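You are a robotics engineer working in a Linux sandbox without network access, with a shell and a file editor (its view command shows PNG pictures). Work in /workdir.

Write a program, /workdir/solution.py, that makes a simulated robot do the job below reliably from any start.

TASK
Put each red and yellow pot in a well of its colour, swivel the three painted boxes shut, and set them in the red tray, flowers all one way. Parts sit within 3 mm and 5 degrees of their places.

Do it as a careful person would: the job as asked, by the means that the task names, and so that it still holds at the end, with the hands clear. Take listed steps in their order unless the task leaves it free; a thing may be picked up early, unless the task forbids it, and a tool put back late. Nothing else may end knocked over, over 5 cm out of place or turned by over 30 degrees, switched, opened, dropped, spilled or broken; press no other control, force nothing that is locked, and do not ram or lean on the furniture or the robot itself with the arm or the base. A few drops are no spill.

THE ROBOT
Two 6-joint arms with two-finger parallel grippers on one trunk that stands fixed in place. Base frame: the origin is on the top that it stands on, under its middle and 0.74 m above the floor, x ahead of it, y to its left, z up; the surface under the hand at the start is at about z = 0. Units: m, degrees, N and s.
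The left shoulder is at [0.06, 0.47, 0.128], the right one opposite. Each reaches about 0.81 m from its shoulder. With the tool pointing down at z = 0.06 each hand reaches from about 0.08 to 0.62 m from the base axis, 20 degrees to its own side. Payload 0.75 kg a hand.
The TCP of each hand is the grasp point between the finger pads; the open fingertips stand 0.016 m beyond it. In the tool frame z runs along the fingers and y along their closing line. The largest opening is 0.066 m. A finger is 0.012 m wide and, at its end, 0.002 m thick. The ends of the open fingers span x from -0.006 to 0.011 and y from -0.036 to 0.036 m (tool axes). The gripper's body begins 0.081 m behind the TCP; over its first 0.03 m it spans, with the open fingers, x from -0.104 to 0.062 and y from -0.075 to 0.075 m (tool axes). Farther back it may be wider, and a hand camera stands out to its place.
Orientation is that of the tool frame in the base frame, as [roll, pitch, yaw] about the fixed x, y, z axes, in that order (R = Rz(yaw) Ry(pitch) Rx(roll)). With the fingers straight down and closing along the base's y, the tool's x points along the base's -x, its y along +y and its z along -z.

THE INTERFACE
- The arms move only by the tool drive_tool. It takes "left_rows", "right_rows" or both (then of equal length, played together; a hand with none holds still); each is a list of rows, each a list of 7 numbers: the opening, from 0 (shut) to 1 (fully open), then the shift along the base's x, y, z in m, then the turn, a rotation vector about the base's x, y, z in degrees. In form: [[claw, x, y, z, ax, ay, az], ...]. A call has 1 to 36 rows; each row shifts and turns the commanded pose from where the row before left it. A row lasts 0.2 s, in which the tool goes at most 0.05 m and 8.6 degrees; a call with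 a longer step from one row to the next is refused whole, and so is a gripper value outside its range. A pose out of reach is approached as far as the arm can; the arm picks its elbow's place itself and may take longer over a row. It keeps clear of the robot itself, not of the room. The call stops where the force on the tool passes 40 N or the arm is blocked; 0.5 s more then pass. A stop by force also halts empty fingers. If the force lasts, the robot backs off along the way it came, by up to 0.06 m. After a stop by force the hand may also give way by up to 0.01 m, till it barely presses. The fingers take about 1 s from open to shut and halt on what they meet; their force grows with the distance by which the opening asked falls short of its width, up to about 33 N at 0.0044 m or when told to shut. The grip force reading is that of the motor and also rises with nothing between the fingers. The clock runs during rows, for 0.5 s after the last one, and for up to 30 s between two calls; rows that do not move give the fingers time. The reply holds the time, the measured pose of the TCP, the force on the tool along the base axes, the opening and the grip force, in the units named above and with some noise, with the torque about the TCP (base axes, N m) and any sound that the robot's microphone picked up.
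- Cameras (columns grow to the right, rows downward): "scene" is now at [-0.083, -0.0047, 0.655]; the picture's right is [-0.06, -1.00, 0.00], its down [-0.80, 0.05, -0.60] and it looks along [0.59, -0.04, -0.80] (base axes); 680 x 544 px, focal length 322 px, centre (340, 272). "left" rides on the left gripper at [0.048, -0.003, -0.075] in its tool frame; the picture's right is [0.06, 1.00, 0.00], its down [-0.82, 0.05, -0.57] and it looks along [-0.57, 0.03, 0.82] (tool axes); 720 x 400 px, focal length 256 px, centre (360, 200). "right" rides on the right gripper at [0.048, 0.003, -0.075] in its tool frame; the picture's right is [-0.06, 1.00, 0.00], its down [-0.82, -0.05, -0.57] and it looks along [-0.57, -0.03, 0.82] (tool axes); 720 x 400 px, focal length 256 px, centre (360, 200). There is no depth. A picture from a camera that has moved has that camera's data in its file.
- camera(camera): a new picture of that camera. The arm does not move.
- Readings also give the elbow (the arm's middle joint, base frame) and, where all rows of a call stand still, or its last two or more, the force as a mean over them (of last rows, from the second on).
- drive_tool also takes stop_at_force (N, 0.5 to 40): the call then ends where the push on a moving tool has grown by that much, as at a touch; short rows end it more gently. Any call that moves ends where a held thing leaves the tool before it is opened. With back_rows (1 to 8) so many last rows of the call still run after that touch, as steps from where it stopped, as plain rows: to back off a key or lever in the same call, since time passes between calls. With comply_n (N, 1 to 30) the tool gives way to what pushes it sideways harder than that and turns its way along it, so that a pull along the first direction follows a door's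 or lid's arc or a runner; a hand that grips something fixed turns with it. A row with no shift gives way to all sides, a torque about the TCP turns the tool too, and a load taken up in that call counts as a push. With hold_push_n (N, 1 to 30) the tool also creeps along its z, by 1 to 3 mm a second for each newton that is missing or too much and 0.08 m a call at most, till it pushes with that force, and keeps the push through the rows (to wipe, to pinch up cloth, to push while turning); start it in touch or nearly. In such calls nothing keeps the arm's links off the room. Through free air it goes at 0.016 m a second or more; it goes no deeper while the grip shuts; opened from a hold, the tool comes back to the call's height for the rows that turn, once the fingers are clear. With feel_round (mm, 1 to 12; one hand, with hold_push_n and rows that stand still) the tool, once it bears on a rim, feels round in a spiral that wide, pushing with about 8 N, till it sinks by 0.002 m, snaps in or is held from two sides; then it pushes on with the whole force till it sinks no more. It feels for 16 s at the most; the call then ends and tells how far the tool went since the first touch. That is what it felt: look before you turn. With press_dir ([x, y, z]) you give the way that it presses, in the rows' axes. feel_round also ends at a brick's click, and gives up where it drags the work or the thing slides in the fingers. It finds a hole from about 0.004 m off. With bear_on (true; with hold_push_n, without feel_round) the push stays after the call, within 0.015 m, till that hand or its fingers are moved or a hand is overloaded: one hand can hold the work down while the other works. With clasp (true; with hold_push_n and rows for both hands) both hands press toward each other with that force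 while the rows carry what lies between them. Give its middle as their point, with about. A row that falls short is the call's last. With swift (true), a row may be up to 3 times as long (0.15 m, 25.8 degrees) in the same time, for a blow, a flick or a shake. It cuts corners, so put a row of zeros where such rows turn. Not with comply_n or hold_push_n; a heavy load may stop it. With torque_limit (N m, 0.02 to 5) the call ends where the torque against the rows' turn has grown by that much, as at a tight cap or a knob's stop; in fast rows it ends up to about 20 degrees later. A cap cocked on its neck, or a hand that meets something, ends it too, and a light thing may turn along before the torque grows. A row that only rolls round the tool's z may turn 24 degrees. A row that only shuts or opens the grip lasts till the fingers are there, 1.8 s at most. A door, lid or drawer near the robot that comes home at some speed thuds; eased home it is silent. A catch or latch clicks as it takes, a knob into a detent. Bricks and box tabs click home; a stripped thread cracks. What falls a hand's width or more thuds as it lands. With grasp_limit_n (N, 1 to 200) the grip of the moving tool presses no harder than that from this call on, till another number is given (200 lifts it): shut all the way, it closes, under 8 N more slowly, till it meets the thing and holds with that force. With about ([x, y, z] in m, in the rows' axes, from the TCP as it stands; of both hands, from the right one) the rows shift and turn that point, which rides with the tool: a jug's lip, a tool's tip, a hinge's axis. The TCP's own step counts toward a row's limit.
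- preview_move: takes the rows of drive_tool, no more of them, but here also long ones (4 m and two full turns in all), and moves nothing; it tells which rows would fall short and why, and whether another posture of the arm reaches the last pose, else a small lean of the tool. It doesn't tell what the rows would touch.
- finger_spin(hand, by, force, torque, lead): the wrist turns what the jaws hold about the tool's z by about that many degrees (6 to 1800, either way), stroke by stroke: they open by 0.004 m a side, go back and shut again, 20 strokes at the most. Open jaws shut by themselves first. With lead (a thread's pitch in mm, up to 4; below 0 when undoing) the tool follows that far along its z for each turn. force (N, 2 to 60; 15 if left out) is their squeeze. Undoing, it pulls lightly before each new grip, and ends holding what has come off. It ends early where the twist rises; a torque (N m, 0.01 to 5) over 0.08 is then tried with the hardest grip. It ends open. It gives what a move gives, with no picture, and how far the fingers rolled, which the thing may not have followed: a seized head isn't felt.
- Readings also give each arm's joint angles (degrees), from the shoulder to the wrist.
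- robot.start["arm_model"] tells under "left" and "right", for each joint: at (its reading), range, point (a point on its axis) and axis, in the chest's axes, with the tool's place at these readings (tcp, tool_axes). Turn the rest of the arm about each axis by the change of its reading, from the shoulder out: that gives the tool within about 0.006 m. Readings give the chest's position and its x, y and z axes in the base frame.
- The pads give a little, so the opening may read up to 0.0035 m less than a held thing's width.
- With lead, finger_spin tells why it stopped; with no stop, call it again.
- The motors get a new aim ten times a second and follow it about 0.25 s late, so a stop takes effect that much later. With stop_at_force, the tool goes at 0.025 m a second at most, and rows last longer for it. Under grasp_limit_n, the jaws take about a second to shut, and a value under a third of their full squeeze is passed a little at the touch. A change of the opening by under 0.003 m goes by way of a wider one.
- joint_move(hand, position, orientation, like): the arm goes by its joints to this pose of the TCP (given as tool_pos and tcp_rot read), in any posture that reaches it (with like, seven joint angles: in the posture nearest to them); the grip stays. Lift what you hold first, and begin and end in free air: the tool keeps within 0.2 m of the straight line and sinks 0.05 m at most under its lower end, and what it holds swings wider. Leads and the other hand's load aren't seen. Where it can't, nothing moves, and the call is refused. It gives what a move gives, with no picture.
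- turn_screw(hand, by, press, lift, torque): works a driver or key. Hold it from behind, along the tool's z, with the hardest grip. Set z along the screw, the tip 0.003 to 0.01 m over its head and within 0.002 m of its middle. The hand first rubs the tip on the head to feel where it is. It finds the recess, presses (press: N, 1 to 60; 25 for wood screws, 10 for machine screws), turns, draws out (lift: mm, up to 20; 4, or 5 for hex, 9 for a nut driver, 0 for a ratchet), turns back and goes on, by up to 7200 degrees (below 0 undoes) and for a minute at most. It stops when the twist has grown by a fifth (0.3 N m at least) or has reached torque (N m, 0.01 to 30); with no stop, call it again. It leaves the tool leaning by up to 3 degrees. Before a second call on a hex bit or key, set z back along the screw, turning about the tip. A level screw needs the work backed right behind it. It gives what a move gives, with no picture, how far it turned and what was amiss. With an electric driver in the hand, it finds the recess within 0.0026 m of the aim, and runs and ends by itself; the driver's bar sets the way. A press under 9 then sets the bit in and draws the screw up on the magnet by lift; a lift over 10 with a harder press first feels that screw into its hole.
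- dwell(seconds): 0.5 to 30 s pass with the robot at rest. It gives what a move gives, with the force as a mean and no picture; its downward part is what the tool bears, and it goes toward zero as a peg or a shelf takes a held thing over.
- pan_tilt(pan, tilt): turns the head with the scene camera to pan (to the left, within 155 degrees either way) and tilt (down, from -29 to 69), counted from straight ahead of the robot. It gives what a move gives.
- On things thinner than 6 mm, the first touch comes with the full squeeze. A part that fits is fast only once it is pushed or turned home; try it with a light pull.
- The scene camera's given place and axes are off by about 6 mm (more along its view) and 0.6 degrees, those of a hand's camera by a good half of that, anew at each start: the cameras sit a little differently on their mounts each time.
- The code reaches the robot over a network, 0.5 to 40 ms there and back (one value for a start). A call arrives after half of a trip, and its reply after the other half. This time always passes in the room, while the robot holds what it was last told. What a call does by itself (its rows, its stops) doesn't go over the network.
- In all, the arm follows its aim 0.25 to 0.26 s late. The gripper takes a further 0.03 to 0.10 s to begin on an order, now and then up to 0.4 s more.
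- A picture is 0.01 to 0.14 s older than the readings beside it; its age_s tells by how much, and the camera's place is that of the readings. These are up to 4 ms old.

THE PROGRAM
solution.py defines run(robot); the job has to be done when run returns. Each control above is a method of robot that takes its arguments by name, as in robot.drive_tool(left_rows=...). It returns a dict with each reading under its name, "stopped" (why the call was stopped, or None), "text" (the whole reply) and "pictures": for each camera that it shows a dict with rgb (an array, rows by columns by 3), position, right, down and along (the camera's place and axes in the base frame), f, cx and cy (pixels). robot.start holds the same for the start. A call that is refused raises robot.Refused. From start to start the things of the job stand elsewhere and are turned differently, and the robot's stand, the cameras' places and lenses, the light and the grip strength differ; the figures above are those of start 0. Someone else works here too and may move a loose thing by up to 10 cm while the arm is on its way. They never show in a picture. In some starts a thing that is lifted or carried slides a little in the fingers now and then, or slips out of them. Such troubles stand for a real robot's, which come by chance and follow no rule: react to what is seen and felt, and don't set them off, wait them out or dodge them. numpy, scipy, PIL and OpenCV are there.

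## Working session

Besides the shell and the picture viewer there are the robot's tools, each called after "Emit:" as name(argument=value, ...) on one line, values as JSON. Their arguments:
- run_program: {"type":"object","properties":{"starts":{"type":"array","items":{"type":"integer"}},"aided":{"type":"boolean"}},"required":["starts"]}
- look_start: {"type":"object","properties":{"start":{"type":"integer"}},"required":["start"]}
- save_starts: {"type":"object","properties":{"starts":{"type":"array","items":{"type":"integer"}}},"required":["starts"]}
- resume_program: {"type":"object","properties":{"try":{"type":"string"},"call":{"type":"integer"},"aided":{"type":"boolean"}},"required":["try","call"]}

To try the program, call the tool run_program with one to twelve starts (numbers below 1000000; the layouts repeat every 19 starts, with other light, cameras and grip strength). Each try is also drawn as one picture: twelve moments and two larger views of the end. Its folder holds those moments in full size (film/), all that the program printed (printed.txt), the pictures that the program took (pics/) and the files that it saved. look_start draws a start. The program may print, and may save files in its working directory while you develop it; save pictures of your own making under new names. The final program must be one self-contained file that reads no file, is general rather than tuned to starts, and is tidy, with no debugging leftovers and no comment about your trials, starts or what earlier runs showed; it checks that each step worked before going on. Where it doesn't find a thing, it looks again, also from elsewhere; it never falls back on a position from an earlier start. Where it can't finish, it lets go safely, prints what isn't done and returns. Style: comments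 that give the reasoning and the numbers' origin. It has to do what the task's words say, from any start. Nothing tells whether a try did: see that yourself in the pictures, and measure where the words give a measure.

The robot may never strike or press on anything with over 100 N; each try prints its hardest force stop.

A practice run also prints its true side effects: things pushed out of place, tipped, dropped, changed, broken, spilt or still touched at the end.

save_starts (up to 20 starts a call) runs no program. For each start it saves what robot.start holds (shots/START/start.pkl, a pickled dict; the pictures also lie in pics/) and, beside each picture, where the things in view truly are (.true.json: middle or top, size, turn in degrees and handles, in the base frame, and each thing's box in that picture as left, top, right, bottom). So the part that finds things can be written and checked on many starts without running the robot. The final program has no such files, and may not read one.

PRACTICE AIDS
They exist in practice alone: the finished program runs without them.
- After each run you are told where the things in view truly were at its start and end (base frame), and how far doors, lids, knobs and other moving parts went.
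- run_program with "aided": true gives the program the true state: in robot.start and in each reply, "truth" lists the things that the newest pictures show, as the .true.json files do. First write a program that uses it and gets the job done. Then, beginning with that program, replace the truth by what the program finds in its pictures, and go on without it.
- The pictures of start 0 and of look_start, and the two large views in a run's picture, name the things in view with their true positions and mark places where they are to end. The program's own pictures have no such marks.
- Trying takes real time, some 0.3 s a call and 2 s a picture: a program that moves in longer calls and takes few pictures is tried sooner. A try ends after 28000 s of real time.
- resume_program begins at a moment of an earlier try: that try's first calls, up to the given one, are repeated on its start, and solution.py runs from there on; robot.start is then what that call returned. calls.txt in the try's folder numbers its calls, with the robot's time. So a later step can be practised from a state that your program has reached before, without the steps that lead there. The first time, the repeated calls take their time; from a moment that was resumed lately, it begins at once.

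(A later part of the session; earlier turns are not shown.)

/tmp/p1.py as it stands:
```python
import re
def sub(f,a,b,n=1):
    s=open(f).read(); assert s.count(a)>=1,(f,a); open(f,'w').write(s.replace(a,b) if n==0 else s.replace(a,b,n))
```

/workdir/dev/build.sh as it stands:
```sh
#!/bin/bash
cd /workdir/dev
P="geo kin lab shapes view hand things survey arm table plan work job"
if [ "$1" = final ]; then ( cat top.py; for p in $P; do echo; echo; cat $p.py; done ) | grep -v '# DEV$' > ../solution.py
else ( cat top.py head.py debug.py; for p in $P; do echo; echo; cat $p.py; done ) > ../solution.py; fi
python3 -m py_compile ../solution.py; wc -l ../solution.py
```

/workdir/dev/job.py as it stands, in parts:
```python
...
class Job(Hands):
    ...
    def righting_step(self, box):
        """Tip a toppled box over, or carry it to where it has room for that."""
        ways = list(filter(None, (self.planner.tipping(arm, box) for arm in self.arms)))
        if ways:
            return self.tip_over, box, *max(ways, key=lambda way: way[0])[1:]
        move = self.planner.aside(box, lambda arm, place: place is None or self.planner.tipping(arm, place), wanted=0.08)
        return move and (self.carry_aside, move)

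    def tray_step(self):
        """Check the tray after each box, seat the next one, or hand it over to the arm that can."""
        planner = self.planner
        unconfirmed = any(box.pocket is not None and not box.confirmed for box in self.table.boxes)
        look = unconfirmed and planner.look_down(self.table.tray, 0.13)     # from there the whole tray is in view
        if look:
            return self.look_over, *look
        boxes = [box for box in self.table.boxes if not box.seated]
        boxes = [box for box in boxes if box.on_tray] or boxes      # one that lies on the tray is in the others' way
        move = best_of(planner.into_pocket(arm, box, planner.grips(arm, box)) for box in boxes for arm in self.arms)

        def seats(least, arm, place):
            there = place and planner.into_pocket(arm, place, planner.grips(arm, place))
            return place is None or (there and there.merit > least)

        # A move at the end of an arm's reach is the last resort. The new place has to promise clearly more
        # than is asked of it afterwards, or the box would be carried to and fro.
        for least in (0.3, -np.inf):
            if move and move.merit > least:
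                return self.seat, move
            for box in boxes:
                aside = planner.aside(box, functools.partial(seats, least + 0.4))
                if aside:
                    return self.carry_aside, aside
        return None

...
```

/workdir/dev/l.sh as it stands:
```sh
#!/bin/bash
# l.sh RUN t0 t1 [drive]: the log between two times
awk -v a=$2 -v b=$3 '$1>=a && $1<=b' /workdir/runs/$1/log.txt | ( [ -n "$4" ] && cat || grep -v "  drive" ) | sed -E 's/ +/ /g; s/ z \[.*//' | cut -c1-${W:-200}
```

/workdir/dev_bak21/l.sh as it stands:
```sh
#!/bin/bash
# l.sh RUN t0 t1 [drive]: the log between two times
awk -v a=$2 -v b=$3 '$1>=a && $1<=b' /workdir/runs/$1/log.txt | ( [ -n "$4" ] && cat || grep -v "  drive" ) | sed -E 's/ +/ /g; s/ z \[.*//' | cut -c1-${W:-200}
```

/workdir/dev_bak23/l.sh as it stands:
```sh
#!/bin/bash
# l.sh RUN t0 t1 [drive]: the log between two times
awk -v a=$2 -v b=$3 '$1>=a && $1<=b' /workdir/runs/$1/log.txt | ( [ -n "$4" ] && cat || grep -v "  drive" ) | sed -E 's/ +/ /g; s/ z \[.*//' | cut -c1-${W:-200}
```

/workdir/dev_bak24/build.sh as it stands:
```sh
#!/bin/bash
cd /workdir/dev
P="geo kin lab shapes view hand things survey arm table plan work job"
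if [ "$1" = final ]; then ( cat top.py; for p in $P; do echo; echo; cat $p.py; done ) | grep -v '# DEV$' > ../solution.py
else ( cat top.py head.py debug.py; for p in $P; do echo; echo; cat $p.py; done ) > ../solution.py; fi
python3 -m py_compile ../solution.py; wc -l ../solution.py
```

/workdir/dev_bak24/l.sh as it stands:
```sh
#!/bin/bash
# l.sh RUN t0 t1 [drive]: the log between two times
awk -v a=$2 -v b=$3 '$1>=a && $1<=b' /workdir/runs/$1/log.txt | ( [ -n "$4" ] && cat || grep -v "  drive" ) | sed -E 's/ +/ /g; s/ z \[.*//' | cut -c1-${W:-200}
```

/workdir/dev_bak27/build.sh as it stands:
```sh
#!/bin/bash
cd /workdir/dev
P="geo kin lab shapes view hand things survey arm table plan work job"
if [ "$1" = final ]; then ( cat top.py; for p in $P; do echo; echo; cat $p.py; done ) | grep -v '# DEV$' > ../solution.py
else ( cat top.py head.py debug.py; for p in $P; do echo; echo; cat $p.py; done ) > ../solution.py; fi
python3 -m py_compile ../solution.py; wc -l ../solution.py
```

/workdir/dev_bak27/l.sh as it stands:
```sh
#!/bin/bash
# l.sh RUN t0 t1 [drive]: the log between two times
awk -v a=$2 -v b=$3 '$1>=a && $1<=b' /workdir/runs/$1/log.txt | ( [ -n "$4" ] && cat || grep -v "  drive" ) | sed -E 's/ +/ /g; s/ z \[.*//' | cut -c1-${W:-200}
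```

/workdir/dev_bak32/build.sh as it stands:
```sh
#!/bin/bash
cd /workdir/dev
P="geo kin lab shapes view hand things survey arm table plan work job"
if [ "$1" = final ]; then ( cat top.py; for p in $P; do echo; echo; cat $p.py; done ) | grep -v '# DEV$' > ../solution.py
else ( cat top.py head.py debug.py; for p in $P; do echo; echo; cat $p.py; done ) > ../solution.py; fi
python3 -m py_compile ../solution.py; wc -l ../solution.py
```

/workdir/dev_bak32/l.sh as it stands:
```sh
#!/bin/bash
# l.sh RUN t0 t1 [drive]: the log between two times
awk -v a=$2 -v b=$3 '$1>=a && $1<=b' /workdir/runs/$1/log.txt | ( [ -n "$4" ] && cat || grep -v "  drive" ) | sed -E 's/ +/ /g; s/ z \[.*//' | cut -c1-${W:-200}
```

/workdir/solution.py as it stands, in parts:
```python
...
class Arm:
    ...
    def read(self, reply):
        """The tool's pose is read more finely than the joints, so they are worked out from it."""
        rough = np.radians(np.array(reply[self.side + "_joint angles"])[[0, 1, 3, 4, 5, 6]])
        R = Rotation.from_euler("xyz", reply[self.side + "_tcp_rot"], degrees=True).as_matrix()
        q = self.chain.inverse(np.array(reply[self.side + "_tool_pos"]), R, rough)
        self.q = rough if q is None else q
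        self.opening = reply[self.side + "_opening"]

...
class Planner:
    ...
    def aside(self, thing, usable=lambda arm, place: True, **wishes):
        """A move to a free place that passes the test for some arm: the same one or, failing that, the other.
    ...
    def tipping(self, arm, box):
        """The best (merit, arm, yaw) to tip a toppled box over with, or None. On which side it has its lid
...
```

Emit:
resume_program(try="033_start3006", call=310)

```text
start 3006: the program ran to its end; ended at 813 s after 103 calls; force stops 0; side effects: none; picture: runs/034_start3006/film.png
truly, at the start (base frame, m): red gift tray middle [0.377, 0.123, 0.008], turned 180.0 degrees; painted pine box middle [0.215, -0.001, 0.013], turned 175.0 degrees; yellow pot middle [0.08, -0.091, 0.009], turned -46.0 degrees; red pot middle [0.216, 0.09, 0.009], turned 61.0 degrees; painted pine box middle [0.434, 0.344, 0.013], turned -34.0 degrees; yellow pot middle [0.311, 0.004, 0.009], turned 142.0 degrees; red pot middle [0.458, -0.277, 0.009], turned 110.0 degrees; painted pine box middle [0.423, -0.171, 0.013], turned -8.0 degrees; yellow pot middle [0.191, -0.272, 0.009], turned 161.0 degrees; red pot middle [0.446, 0.011, 0.009], turned -36.0 degrees; painted swivel lid middle [0.336, -0.156, 0.03], turned to 130.0 degrees (shut 0.0, open 135.0); painted swivel lid middle [0.303, -0.01, 0.03], turned to 130.0 degrees (shut 0.0, open 135.0); painted swivel lid middle [0.362, 0.396, 0.03], turned to 130.0 degrees (shut 0.0, open 135.0); gift set leaflet middle [0.635, 0.07, 0.133], turned -90.0 degrees; brass top nut middle [0.298, -0.38, 0.023], turned -90.0 degrees; green bead middle [0.293, -0.455, 0.028], turned -90.0 degrees
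truly, at the end (base frame, m): red gift tray middle [0.378, 0.123, 0.008], turned 179.0 degrees; painted pine box middle [0.379, 0.124, 0.017], turned 90.0 degrees; painted pine box middle [0.311, 0.123, 0.017], turned 89.0 degrees; painted pine box middle [0.447, 0.122, 0.017], turned 89.0 degrees; green bead middle [0.293, -0.455, 0.028], turned -90.0 degrees; red bead middle [0.293, -0.535, 0.02], turned -90.0 degrees; brass top nut middle [0.298, -0.38, 0.023], turned -90.0 degrees; short lamp arm middle [0.388, -0.465, 0.012], turned -88.0 degrees; long lamp arm middle [0.463, -0.475, 0.012], turned -88.0 degrees; marble lamp base middle [0.338, -0.7, 0.084], turned -90.0 degrees; painted swivel lid middle [0.311, 0.123, 0.034], turned to 0.0 degrees (shut 0.0, open 135.0); painted swivel lid middle [0.378, 0.124, 0.034], turned to 0.0 degrees (shut 0.0, open 135.0)
truly, parts that move: painted swivel lid turns from 0 (shut) to 135 (open) degrees: 130 at the start, 130 to 130 on the way, 130 at the end; painted swivel lid turns from 0 (shut) to 135 (open) degrees: 130 at the start, 130 to 130 on the way, 130 at the end; painted swivel lid turns from 0 (shut) to 135 (open) degrees: 130 at the start, 130 to 130 on the way, 130 at the end; painted swivel lid turns from 0 (shut) to 135 (open) degrees: 130 at the start, -0 to 130 on the way, 0 at the end; painted swivel lid turns from 0 (shut) to 135 (open) degrees: 130 at the start, 130 to 130 on the way, 130 at the end; painted swivel lid turns from 0 (shut) to 135 (open) degrees: 130 at the start, 130 to 130 on the way, 130 at the end; painted swivel lid turns from 0 (shut) to 135 (open) degrees: 130 at the start, 130 to 130 on the way, 130 at the end; painted swivel lid turns from 0 (shut) to 135 (open) degrees: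 130 at the start, 130 to 130 on the way, 130 at the end
Setback: the box does not lie as expected
Done.
```

```bash
cd /workdir/runs/034_start3006; ../../dev/l.sh 034_start3006 0 2000 | cut -c1-190 | head -80
```

```text
 0 SURVEY #1 cpu 9 b(379,127,89,l0RYST|0.00 0.00) b(311,127,89,l0RYST|0.00 0.00) b(389,9,18,l0RYS|0.80 0.60) t(379,127,-91|0.00 0.00)
 0 STEP calibrate left
 0 travel left [311.2 127.4 79. ] yaw -100 room 0.016
 594 fit #2 box share 0.96 n 90 [307.6 118. 87.3 0.3 3.4 3. 1.8 2.3 0.9 2.8]
 594 offset [ -1.3 -13.1 -2.8] -2.0
 594 travel left [311.2 127.4 79. ] yaw -8 room 0.016
 598 fit #3 box share 0.83 n 64 [308.3 127.7 89.5 -1.6 3.4 1.3 1.8 0.8 1.6 0.3]
 598 offset [-0.4 -1.5 -3.4] 0.0
 598 error [-0.7 0. 0. 0. 0. 0. ] [0. 0. 0.] [0. 0. 0.]
 598 travel left [260.1 470. 250. ] yaw -0 room 0.016
 602 SURVEY #4 cpu 19 b(379,127,89,l0RYST|0.00 0.00) b(311,127,89,l0RYST|0.00 0.00) b(389,9,18,l0RYS|0.80 0.61) t(379,127,-91|0.00 0.00)
 602 STEP calibrate right
 602 travel right [360.2 -33.1 75. ] yaw 10 room 0.016
 616 fit #5 toppled box share 0.97 n 106 [393.8 3.1 23.5 0. 1.1 2.9 0.2 0.5 0.3 0.1]
 616 TROUBLE the box does not lie as expected 
 616 travel right [ 260.1 -470. 250. ] yaw -0 room 0.016
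 622 SURVEY #6 cpu 28 b(379,127,89,l0RYST|0.00 0.00) b(311,127,89,l0RYST|0.00 0.00) t(393,13,23|0.00 0.97) t(379,127,-91|0.00 0.00)
 622 STEP calibrate right
 622 travel right [360.7 -33.5 75. ] yaw 10 room 0.016
 635 fit #7 toppled box share 0.82 n 75 [393.1 14. 23.4 0. -0.2 0.3 0.2 0.3 0.3 0.2]
 635 offset [-0.2 1.1 0. ] 0.0
 635 travel right [360.7 -33.5 75. ] yaw 101 room 0.016
 640 fit #8 toppled box share 0.94 n 64 [392.2 12.7 23.1 0. -0.6 0.1 0.2 0.5 1. 0.4]
 640 offset [-0.9 -0.7 0.3] -0.0
 640 error [-0.1 -0. -0.1 2.1 -2.1 0. ] [ 0. -0.1 0.1] [-0.1 -0.1 0. ]
 640 travel right [ 260.1 -470. 250. ] yaw -0 room 0.016
 645 SURVEY #9 cpu 38 b(379,127,89,l0RYST|0.00 0.00) b(311,127,89,l0RYST|0.00 0.00) t(393,13,23|0.00 0.97) t(379,127,-91|0.00 0.00)
 645 STEP carry_aside right toppled box (393,13)->(388,-80) merit 1.62 grip x-14 z18 yaw 0 lean 20 open 63
 645 travel right [381.2 8.4 74.2] yaw 23 room 0.016
 660 fit #10 toppled box share 0.91 n 83 [393.1 14.4 23.2 0. -1.1 0.2 -0.2 0.3 0.3 0.1]
 660 offset [-1.1 0.4 0.4] -0.0
 661 fit #11 toppled box share 0.94 n 92 [392.8 14.3 23. 0. 0.1 0. 0. 0.2 0.1 0.1]
 664 fit #12 toppled box share 0.74 n 85 [392.4 13.7 22.9 0. 0.4 0. 0.4 0.1 0.1 0.1]
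 670 gripped toppled box 0.0319 [-0.9 -1.4 -3.2] [-8. -0. 14.5]
 670 travel right [376.5 -84.9 36. ] yaw 23 room 0.016
 673 fit #13 hold toppled box share 0.52 n 48 [-0.2 -0.2 -0. 0.2 0. 0.3 0. ]
 676 lowered [0.8 0.7 1.1]
 678 travel right [ 260.1 -470. 250. ] yaw -0 room 0.016
 684 SURVEY #14 cpu 48 b(379,127,89,l0RYST|0.00 0.00) b(311,127,89,l0RYST|0.00 0.00) t(388,-80,23|0.00 0.97) t(379,127,-91|0.00 0.00)
 684 STEP tip_over [388. -80.] right 0.41
 684 travel right [380.7 -83.2 87.8] yaw 23 room 0.016
 697 fit #15 toppled box share 0.97 n 117 [388.8 -79.3 23.5 0. -0.2 0.4 -0.1 0.3 0.3 0.1]
 697 offset [0.6 1. 0.1] 1.0
 697 seam 4.0822983 48.762703
 705 travel right [ 260.1 -470. 250. ] yaw -0 room 0.016
 710 SURVEY #17 cpu 50 b(379,127,89,l0RYST|0.00 0.00) b(311,127,89,l0RYST|0.00 0.00) b(368,-40,23,l0RYS|1.00 0.93) t(379,127,-91|0.00 0.00)
 710 STEP carry_aside right box (368,-40)->(212,-16) merit 1.52 grip x14 z18 yaw 180 lean -10 open 63
 710 travel right [381.9 -34.6 74.1] yaw -157 room 0.016
 723 fit #18 box share 0.96 n 93 [370. -35.8 22.7 1.4 0.2 0.2 0.1 0.5 0.4 0.1]
 723 offset [ 1.6 4.6 -0.2] -0.0
 725 fit #19 box share 0.97 n 94 [369.2 -37.9 22.7 1.5 0.3 0.3 -0.5 0.2 0.2 0.1]
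 726 fit #20 box share 0.91 n 83 [370.1 -36.9 22.9 1.6 0.2 0.4 -0.4 0.1 0.1 0.1]
 729 gripped box 0.047 [-0.2 1.7 1.3] [-17.1 -0. 12.6]
 729 travel right [226.5 -17.8 40.4] yaw 173 room 0.016
 733 fit #21 hold box share 0.91 n 70 [-0.9 1. -0.6 -0.1 -0.1 -0.2 1.3]
 736 lowered [ 1.6 -0.4 0.7]
 738 travel right [ 260.1 -470. 250. ] yaw -0 room 0.016
 746 SURVEY #22 cpu 56 b(379,127,89,l0RYST|0.00 0.00) b(311,127,89,l0RYST|0.00 0.00) b(208,-16,-7,l0RYS|1.00 0.97) t(379,127,-91|0.00 0.00)
 746 STEP seat left box (208,-16)->(447,126) merit 1.03 grip x14 z18 yaw 180 lean 0 open 63
 746 travel left [221.6 -18.2 74. ] yaw 173 room 0.016
 755 fit #23 box share 0.96 n 110 [206.8 -12.7 -8.3 0.3 5.4 1.4 0.3 0.5 0.7 0.2]
 755 offset [-2.3 9.8 -0. ] -1.0
 757 fit #24 box share 0.93 n 108 [207.9 -12.7 -7.8 0.5 -0.3 0. -0. 0.1 0.2 0.2]
 762 fit #25 box share 0.85 n 93 [207.9 -12.4 -7.6 0.4 -0.2 0.1 0. 0.1 0.2 0.3]
 766 gripped box 0.047 [0.6 1. 1.7] [-13.4 0. 15.7]
 766 travel left [447.4 151.4 69.4] yaw -91 room 0.016
 771 fit #26 hold box share 0.84 n 81 [-0.1 0.2 -0.3 -0. 0.2 -0.4 0.4]
 771 fit #26 tray share 0.70 n 117 [374.9 134.1 -90.9 0. 0.4 -0.2 0.3 0.7 0.3 0.1]
 771 offset [-3.9 6.1 -0.4] 0.0
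 773 fit #27 hold box share 0.87 n 83 [-0. -0.2 -0.1 0. 0.1 -0.2 0.2]
 773 fit #27 tray share 0.78 n 40 [377.4 129.6 -91. 0. -2.1 0.5 -0.2 0.4 0.3 0.2]
 784 dip [-0.1 0.1 -0. 0.2 -0.1 0.1] 0.8
 784 dipped [-1.6 -1. 12.5]
 784 fit #28 hold box share 0.92 n 88 [ 0. -0.1 -0. -0. -0.2 -0.1 0.1]
 784 corners [13.2 14.2 14.5 13.6]
 784 ON RIM
 786 fit #29 hold box share 0.89 n 85 [-0. -0. -0. -0. 0. 0. 0.1]
 786 fit #29 tray share 0.76 n 68 [376.2 131.4 -91.7 0. 0.2 0.2 -0.1 0.4 0.1 0.1]
 795 dip [ 0. 0.4 0.8 0.1 -0.6 0.1] 1.0
 795 dipped [0.9 1.8 7.8]
```

View /workdir/runs/034_start3006/film.png

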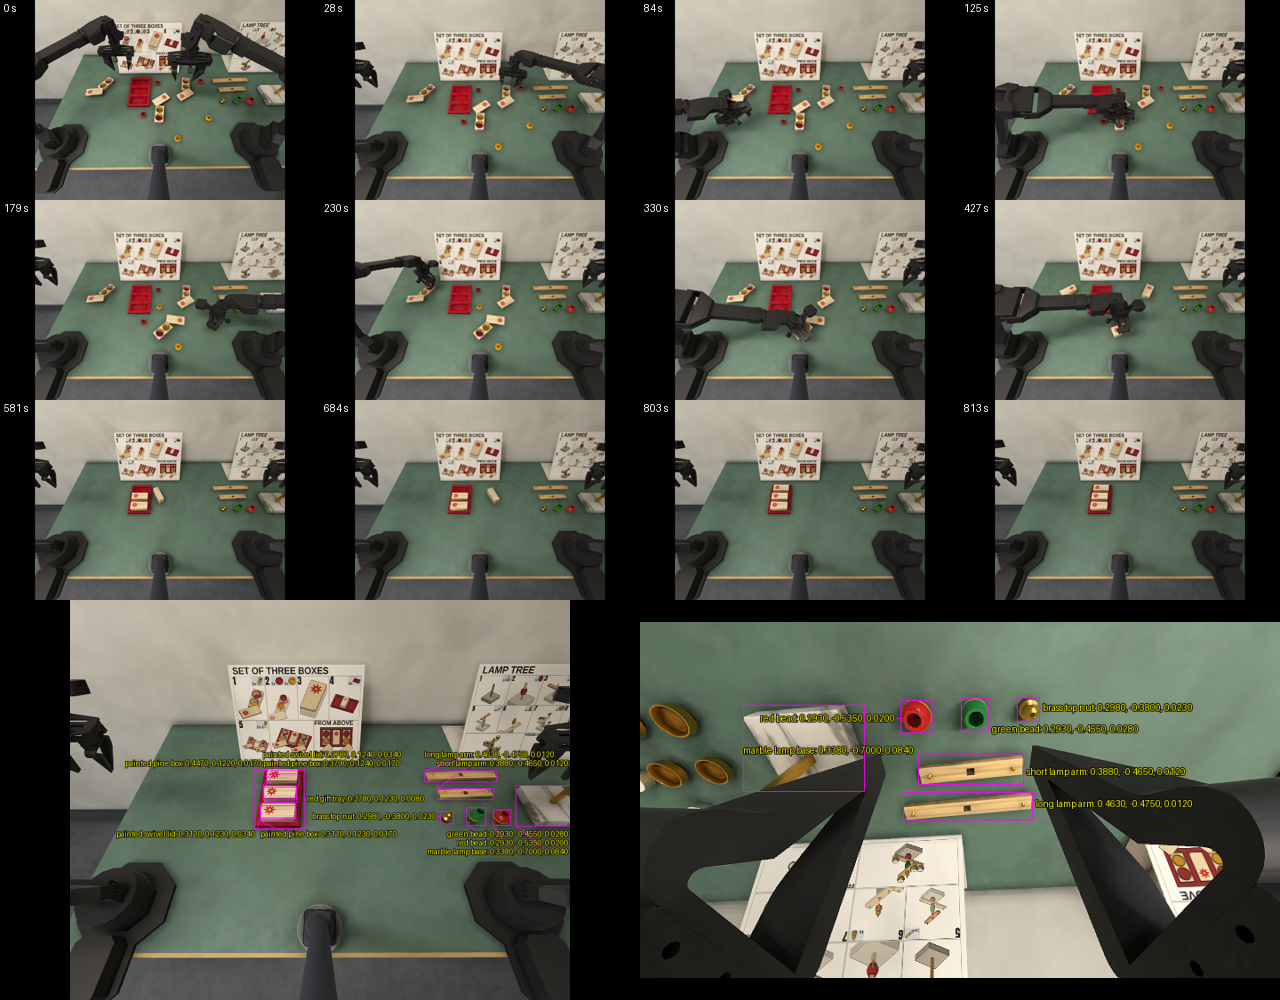

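```bash
cd /workdir/dev; ./build.sh final; awk 'length>120 {print FILENAME": "FNR": "length}' ../solution.py; cd ..; python3 /tmp/unused.py; grep -n -i -E "dev|log\(|debug|trial|start [0-9]|pickle|open\(" solution.py | head -20; sed -n 1,40p solution.py
```

```text
2444 ../solution.py
../solution.py: 2332: 121
unused top run
unused in facing 595 {'view'}
unused in edges 688 {'lid'}
unused in facing 698 {'view'}
unused in edges 721 {'lid'}
unused in probes 748 {'gap'}
unused in edges 751 {'lid'}
undefined ['values', 'wishes']
attrs read but never stored: ['DIST_L2', 'GaussianBlur', 'INTER_LINEAR', 'MORPH_OPEN', 'T', 'abs', 'all', 'any', 'append', 'arange', 'arctan2', 'argmax', 'argmin', 'argsort', 'argwhere', 'array', 'as_matrix', 'as_rotvec', 'asarray', 'astype', 'blur', 'broadcast_to', 'c_', 'camera', 'ceil', 'clip', 'convexHull', 'cos', 'cross', 'cumsum', 'degrees', 'diag', 'diff', 'dilate', 'distanceTransform', 'drive_tool', 'dwell', 'eigh', 'exp', 'eye', 'fillConvexPoly', 'fillPoly', 'float32', 'from_euler', 'from_matrix', 'from_rotvec', 'fromkeys', 'full', 'hypot', 'inf', 'int32', 'inv', 'isfinite', 'items', 'ix_', 'join', 'linalg', 'linspace', 'log', 'lru_cache', 'max', 'maximum', 'mean', 'median', 'meshgrid', 'min', 'minimum', 'morphologyEx', 'moveaxis', 'nan', 'norm', 'ones', 'ones_like', 'pan_tilt', 'partial', 'permutations', 'pi', 'polylines', 'product', 'r_', 'radians', 'ravel', 'remap', 'remove', 'reshape', 'rint', 'roll', 'shape', 'sin', 'sqrt', 'stack', 'sum', 'tanh', 'tile', 'trace', 'transpose', 'uint8', 'unravel_index', 'values', 'vstack', 'where', 'zeros', 'zeros_like']
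104:    u, v = np.log(soft[..., 0] / soft[..., 1]), np.log(soft[..., 2] / soft[..., 1])
211:        return np.log(colour[seen]).mean(0) if seen.mean() > 0.5 else np.full(3, np.nan)
526:        return np.tanh(np.log((outside + 5) / (inside + 5)) / 1.5).mean(1)
"""Fills three swivel-lid boxes with red and yellow pots, shuts them, and sets them in the tray, flowers one way.

The job runs in rounds. Both arms draw back, the scene camera surveys the table, and the planner picks one step:
a pot into a well, a lid shut, a box into a pocket, or something carried aside to make room or to hand it over.
Since every round starts from a new picture, a thing that was moved or dropped is simply found again.

The scene camera is good to a centimetre or two and the joint readings to a few millimetres, while a pocket leaves
1.3 mm. So each step is guided and checked by the hand's own camera: the parts' edges are fitted to its picture,
and the same fits teach the errors of the arm's readings. Units are metres and radians unless a name says otherwise.
"""
import copy
import functools
import itertools

import cv2
import numpy as np
from scipy.linalg import block_diag
from scipy.ndimage import map_coordinates
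from scipy.spatial.transform import Rotation


# ---- Rotations and kinematics ----

UP = np.array([0.0, 0.0, 1.0])


def unit(v):
    return np.asarray(v, float) / np.linalg.norm(v)


def rotvec(R):
    return Rotation.from_matrix(R).as_rotvec()


def turn(vector):
    return Rotation.from_rotvec(vector).as_matrix()


def rz(angle):
    c, s = np.cos(angle), np.sin(angle)
```

```bash
cd /workdir/dev; cat geo.py kin.py lab.py shapes.py
```

```text
# ---- Rotations and kinematics ----

UP = np.array([0.0, 0.0, 1.0])


def unit(v):
    return np.asarray(v, float) / np.linalg.norm(v)


def rotvec(R):
    return Rotation.from_matrix(R).as_rotvec()


def turn(vector):
    return Rotation.from_rotvec(vector).as_matrix()


def rz(angle):
    c, s = np.cos(angle), np.sin(angle)
    return np.array([[c, -s, 0.0], [s, c, 0.0], [0.0, 0.0, 1.0]])


def wrap(angle):
    return (angle + np.pi) % (2 * np.pi) - np.pi
class Chain:
    """Kinematics of one arm, from the joint axes that the robot reports."""

    def __init__(self, model, chest):
        real = [0, 1, 3, 4, 5, 6]                       # the third of the seven joints is a dummy
        self.at = np.radians(np.array(model["at"])[real])
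        self.range = np.radians(np.array(model["range"])[real])
        self.points = np.array(model["point"])[real] + chest
        self.axes = np.array([unit(model["axis"][i]) for i in real])
        self.tcp = np.array(model["tcp"]) + chest
        self.tool = Rotation.from_matrix(np.array(model["tool_axes"]).T).as_matrix()
        self.shoulder = self.points[1]

    def links(self, q):
        """Tool position and rotation, and every joint's point and axis, at joint angles q."""
        turns = Rotation.from_rotvec(self.axes * (q - self.at)[:, None]).as_matrix()
        R, t, points, axes = np.eye(3), np.zeros(3), [], []
        for spin, point, axis in zip(turns, self.points, self.axes):
            points.append(R @ point + t)
            axes.append(R @ axis)
            t = t + R @ (point - spin @ point)
            R = R @ spin
        return R @ self.tcp + t, R @ self.tool, np.array(points), np.array(axes)

    def forward(self, q):
        return self.links(q)[:2]

    def jacobian(self, q):
        p, _, points, axes = self.links(q)
        return np.vstack([np.cross(axes, p - points).T, axes.T])

    def inverse(self, p, R, q):
        """Joint angles nearest to q for this tool pose (damped Newton steps), or None."""
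        q = np.array(q, float)
        for _ in range(40):
            at, turned, points, axes = self.links(q)
            miss = np.r_[p - at, rotvec(R @ turned.T)]
            if np.abs(miss).max() < 2e-6:
                return q
            J = np.vstack([np.cross(axes, at - points).T, axes.T])
            step = np.linalg.solve(J.T @ J + 1e-6 * np.eye(6), J.T @ miss)
            q += step * min(1.0, 0.5 / np.abs(step).max())
        return None
# ---- Colours ----

OTHER, TABLE, WOOD, RED, YELLOW, DARK, WHITE, HIDDEN = range(8)
COLOUR_NAME = {RED: "red", YELLOW: "yellow"}


def classify(rgb):
    """Colour class of every pixel. The green table is the white balance and the exposure meter."""
    # Log ratios of red and of blue to green do not change in a shadow. The offset keeps dark grain out of them.
    # The limits lie midway between the colours of cloth, pine, paint and paper in the cameras' pictures.
    soft = cv2.GaussianBlur(rgb, (0, 0), 0.6) + 6.0
    u, v = np.log(soft[..., 0] / soft[..., 1]), np.log(soft[..., 2] / soft[..., 1])
    green = (u < -0.02) & (u > -0.35) & (v < -0.08) & (v > -0.42) & (soft[..., 1] > 50)
    if green.mean() > 0.02:
        u0, v0, level = np.median(u[green]), np.median(v[green]), np.median(soft[..., 1][green])
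    else:
        u0, v0, level = -0.14, -0.22, 110.0     # the cloth in neutral light
    u, v, light = u - u0, v - v0, soft.max(2) / level
    label = np.full(u.shape, OTHER, np.uint8)
    label[(u > 0.11) & (v < 0.06) & (light > 0.45)] = WOOD
    label[(u > 0.05) & (v >= 0.06) & (light > 1.1)] = WHITE
    label[(u > 0.05) & (v >= 0.02) & (light < 0.7)] = DARK
    label[light < 0.22] = DARK
    label[(np.abs(u + 0.01) <= 0.11) & (np.abs(v) < 0.11) & (light >= 0.22)] = TABLE
    label[(u > 0.06) & (soft[..., 0] > 228) & (label != WHITE)] = WOOD      # glare clips its red and turns it greenish
    label[(u > 0.2) & (v < -0.42)] = YELLOW
    label[(u > 0.72) & (v > -0.55)] = RED
    label[u > 1.0] = RED
    return label
# ---- The parts ----

# Dimensions of the parts in metres, measured in close pictures. A box's x runs from its yellow
# well to its red one; the lid opens counter-clockwise about the pivot, and its flower ends up at +x.
BOX_HALF = np.array([0.0494, 0.0239])
BOX_TOP, LID_TOP = 0.0263, 0.0327
PIVOT = np.array([-0.0451, -0.0194, 0.0])
LID_OPEN = np.radians(130.0)
TOPPLED_HALF, TOPPLED_TOP = np.array([BOX_HALF[0], LID_TOP / 2]), 2 * BOX_HALF[1]      # a shut box on its side
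FLOWER = np.array([0.024, 0.0, LID_TOP])
WELL_X = {RED: 0.0229, YELLOW: -0.0229}
WELL_R, RING_R, WELL_FLOOR = 0.0198, 0.0221, 0.0025
POT_R, POT_H, MOUTH_R, RIM_R = 0.0165, 0.017, 0.0098, 0.013
TRAY_HALF = np.array([0.066, 0.108])               # x along the pockets, y across them
TRAY_TOP, POCKET_FLOOR = 0.016, 0.004
POCKET_HALF = np.array([0.0507, 0.0253])
POCKET_Y = (-0.068, 0.0, 0.068)
STRIPE_X, STRIPE_HALF = 0.0591, np.array([0.0012, 0.100])


def ring(radius, z, count, x=0.0):
    a = np.arange(count) * 2 * np.pi / count
    return np.c_[x + radius * np.cos(a), radius * np.sin(a), np.full(count, z)]


def rectangle(half, z, centre=(0.0, 0.0), corner=0.0):
    """Counter-clockwise corner points; rounded corners get three points each."""
    points = []
    for k, sign in enumerate([(1, 1), (-1, 1), (-1, -1), (1, -1)]):
        for a in (np.pi / 2 * (k + np.array([0.0, 0.5, 1.0])) if corner else [0.0]):
            points.append(centre + sign * (half - corner) + corner * np.array([np.cos(a), np.sin(a)]))
    return np.c_[points, np.full(len(points), z)]


def prism(half, low, high, corner=0.0):
    return np.vstack([rectangle(half, low, corner=corner), rectangle(half, high, corner=corner)])


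def along(polygon, spacing):
    """Points spread along a closed polygon, and the polygon's direction at each."""
    points, directions = [], []
    for a, b in zip(polygon, np.roll(polygon, -1, 0)):
        count = int(round(np.linalg.norm(b - a) / spacing))
        if count:
            points.append(a + (b - a) * ((np.arange(count) + 0.5) / count)[:, None])
            directions.append(np.tile(unit(b - a), (count, 1)))
    if not points:
        return np.zeros((0, 3)), np.zeros((0, 3))
    return np.vstack(points), np.vstack(directions)


def swivel(points, lid):
    """Points of the shut lid, carried round the pivot to the opening angle."""
    return (points - PIVOT) @ rz(lid).T + PIVOT


BODY = prism(BOX_HALF, 0.0, BOX_TOP)
LID = prism(BOX_HALF + 0.0003, BOX_TOP + 0.0003, LID_TOP, corner=0.004)
TOPPLED = prism(TOPPLED_HALF, 0.0, TOPPLED_TOP)
TRAY = prism(TRAY_HALF, 0.0, TRAY_TOP)
POT = np.vstack([ring(r, z, 40) for r, z in [(0.012, 0.0), (0.015, 0.003), (0.0163, 0.006), (POT_R, 0.0085),
                                             (0.0163, 0.011), (0.015, 0.0145), (RIM_R, POT_H)]])
```

```bash
cd /workdir/dev; python3 - <<'EOF'
exec(open('/tmp/p1.py').read())
sub('job.py', '''        ways = list(filter(None, (self.planner.tipping(arm, box) for arm in self.arms)))
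        if ways:
            return self.tip_over, box, *max(ways, key=lambda way: way[0])[1:]
        move = self.planner.aside(box, lambda arm, place: place is None or self.planner.tipping(arm, place), wanted=0.08)
''', '''        planner = self.planner
        ways = list(filter(None, (planner.tipping(arm, box) for arm in self.arms)))
        if ways:
            return self.tip_over, box, *max(ways, key=lambda way: way[0])[1:]
        move = planner.aside(box, lambda arm, place: place is None or planner.tipping(arm, place), wanted=0.08)
''')
EOF
./build.sh final; awk 'length>120 {print FILENAME": "FNR": "length}' ../solution.py; rm -rf ../dev_bak34; cp -r ../dev ../dev_bak34; cp ../solution.py ../dev_bak34/final.py; md5sum ../solution.py
```

```text
2445 ../solution.py
a91c2f2a6b8e4e1ee0f5536e73261611  ../solution.py
```

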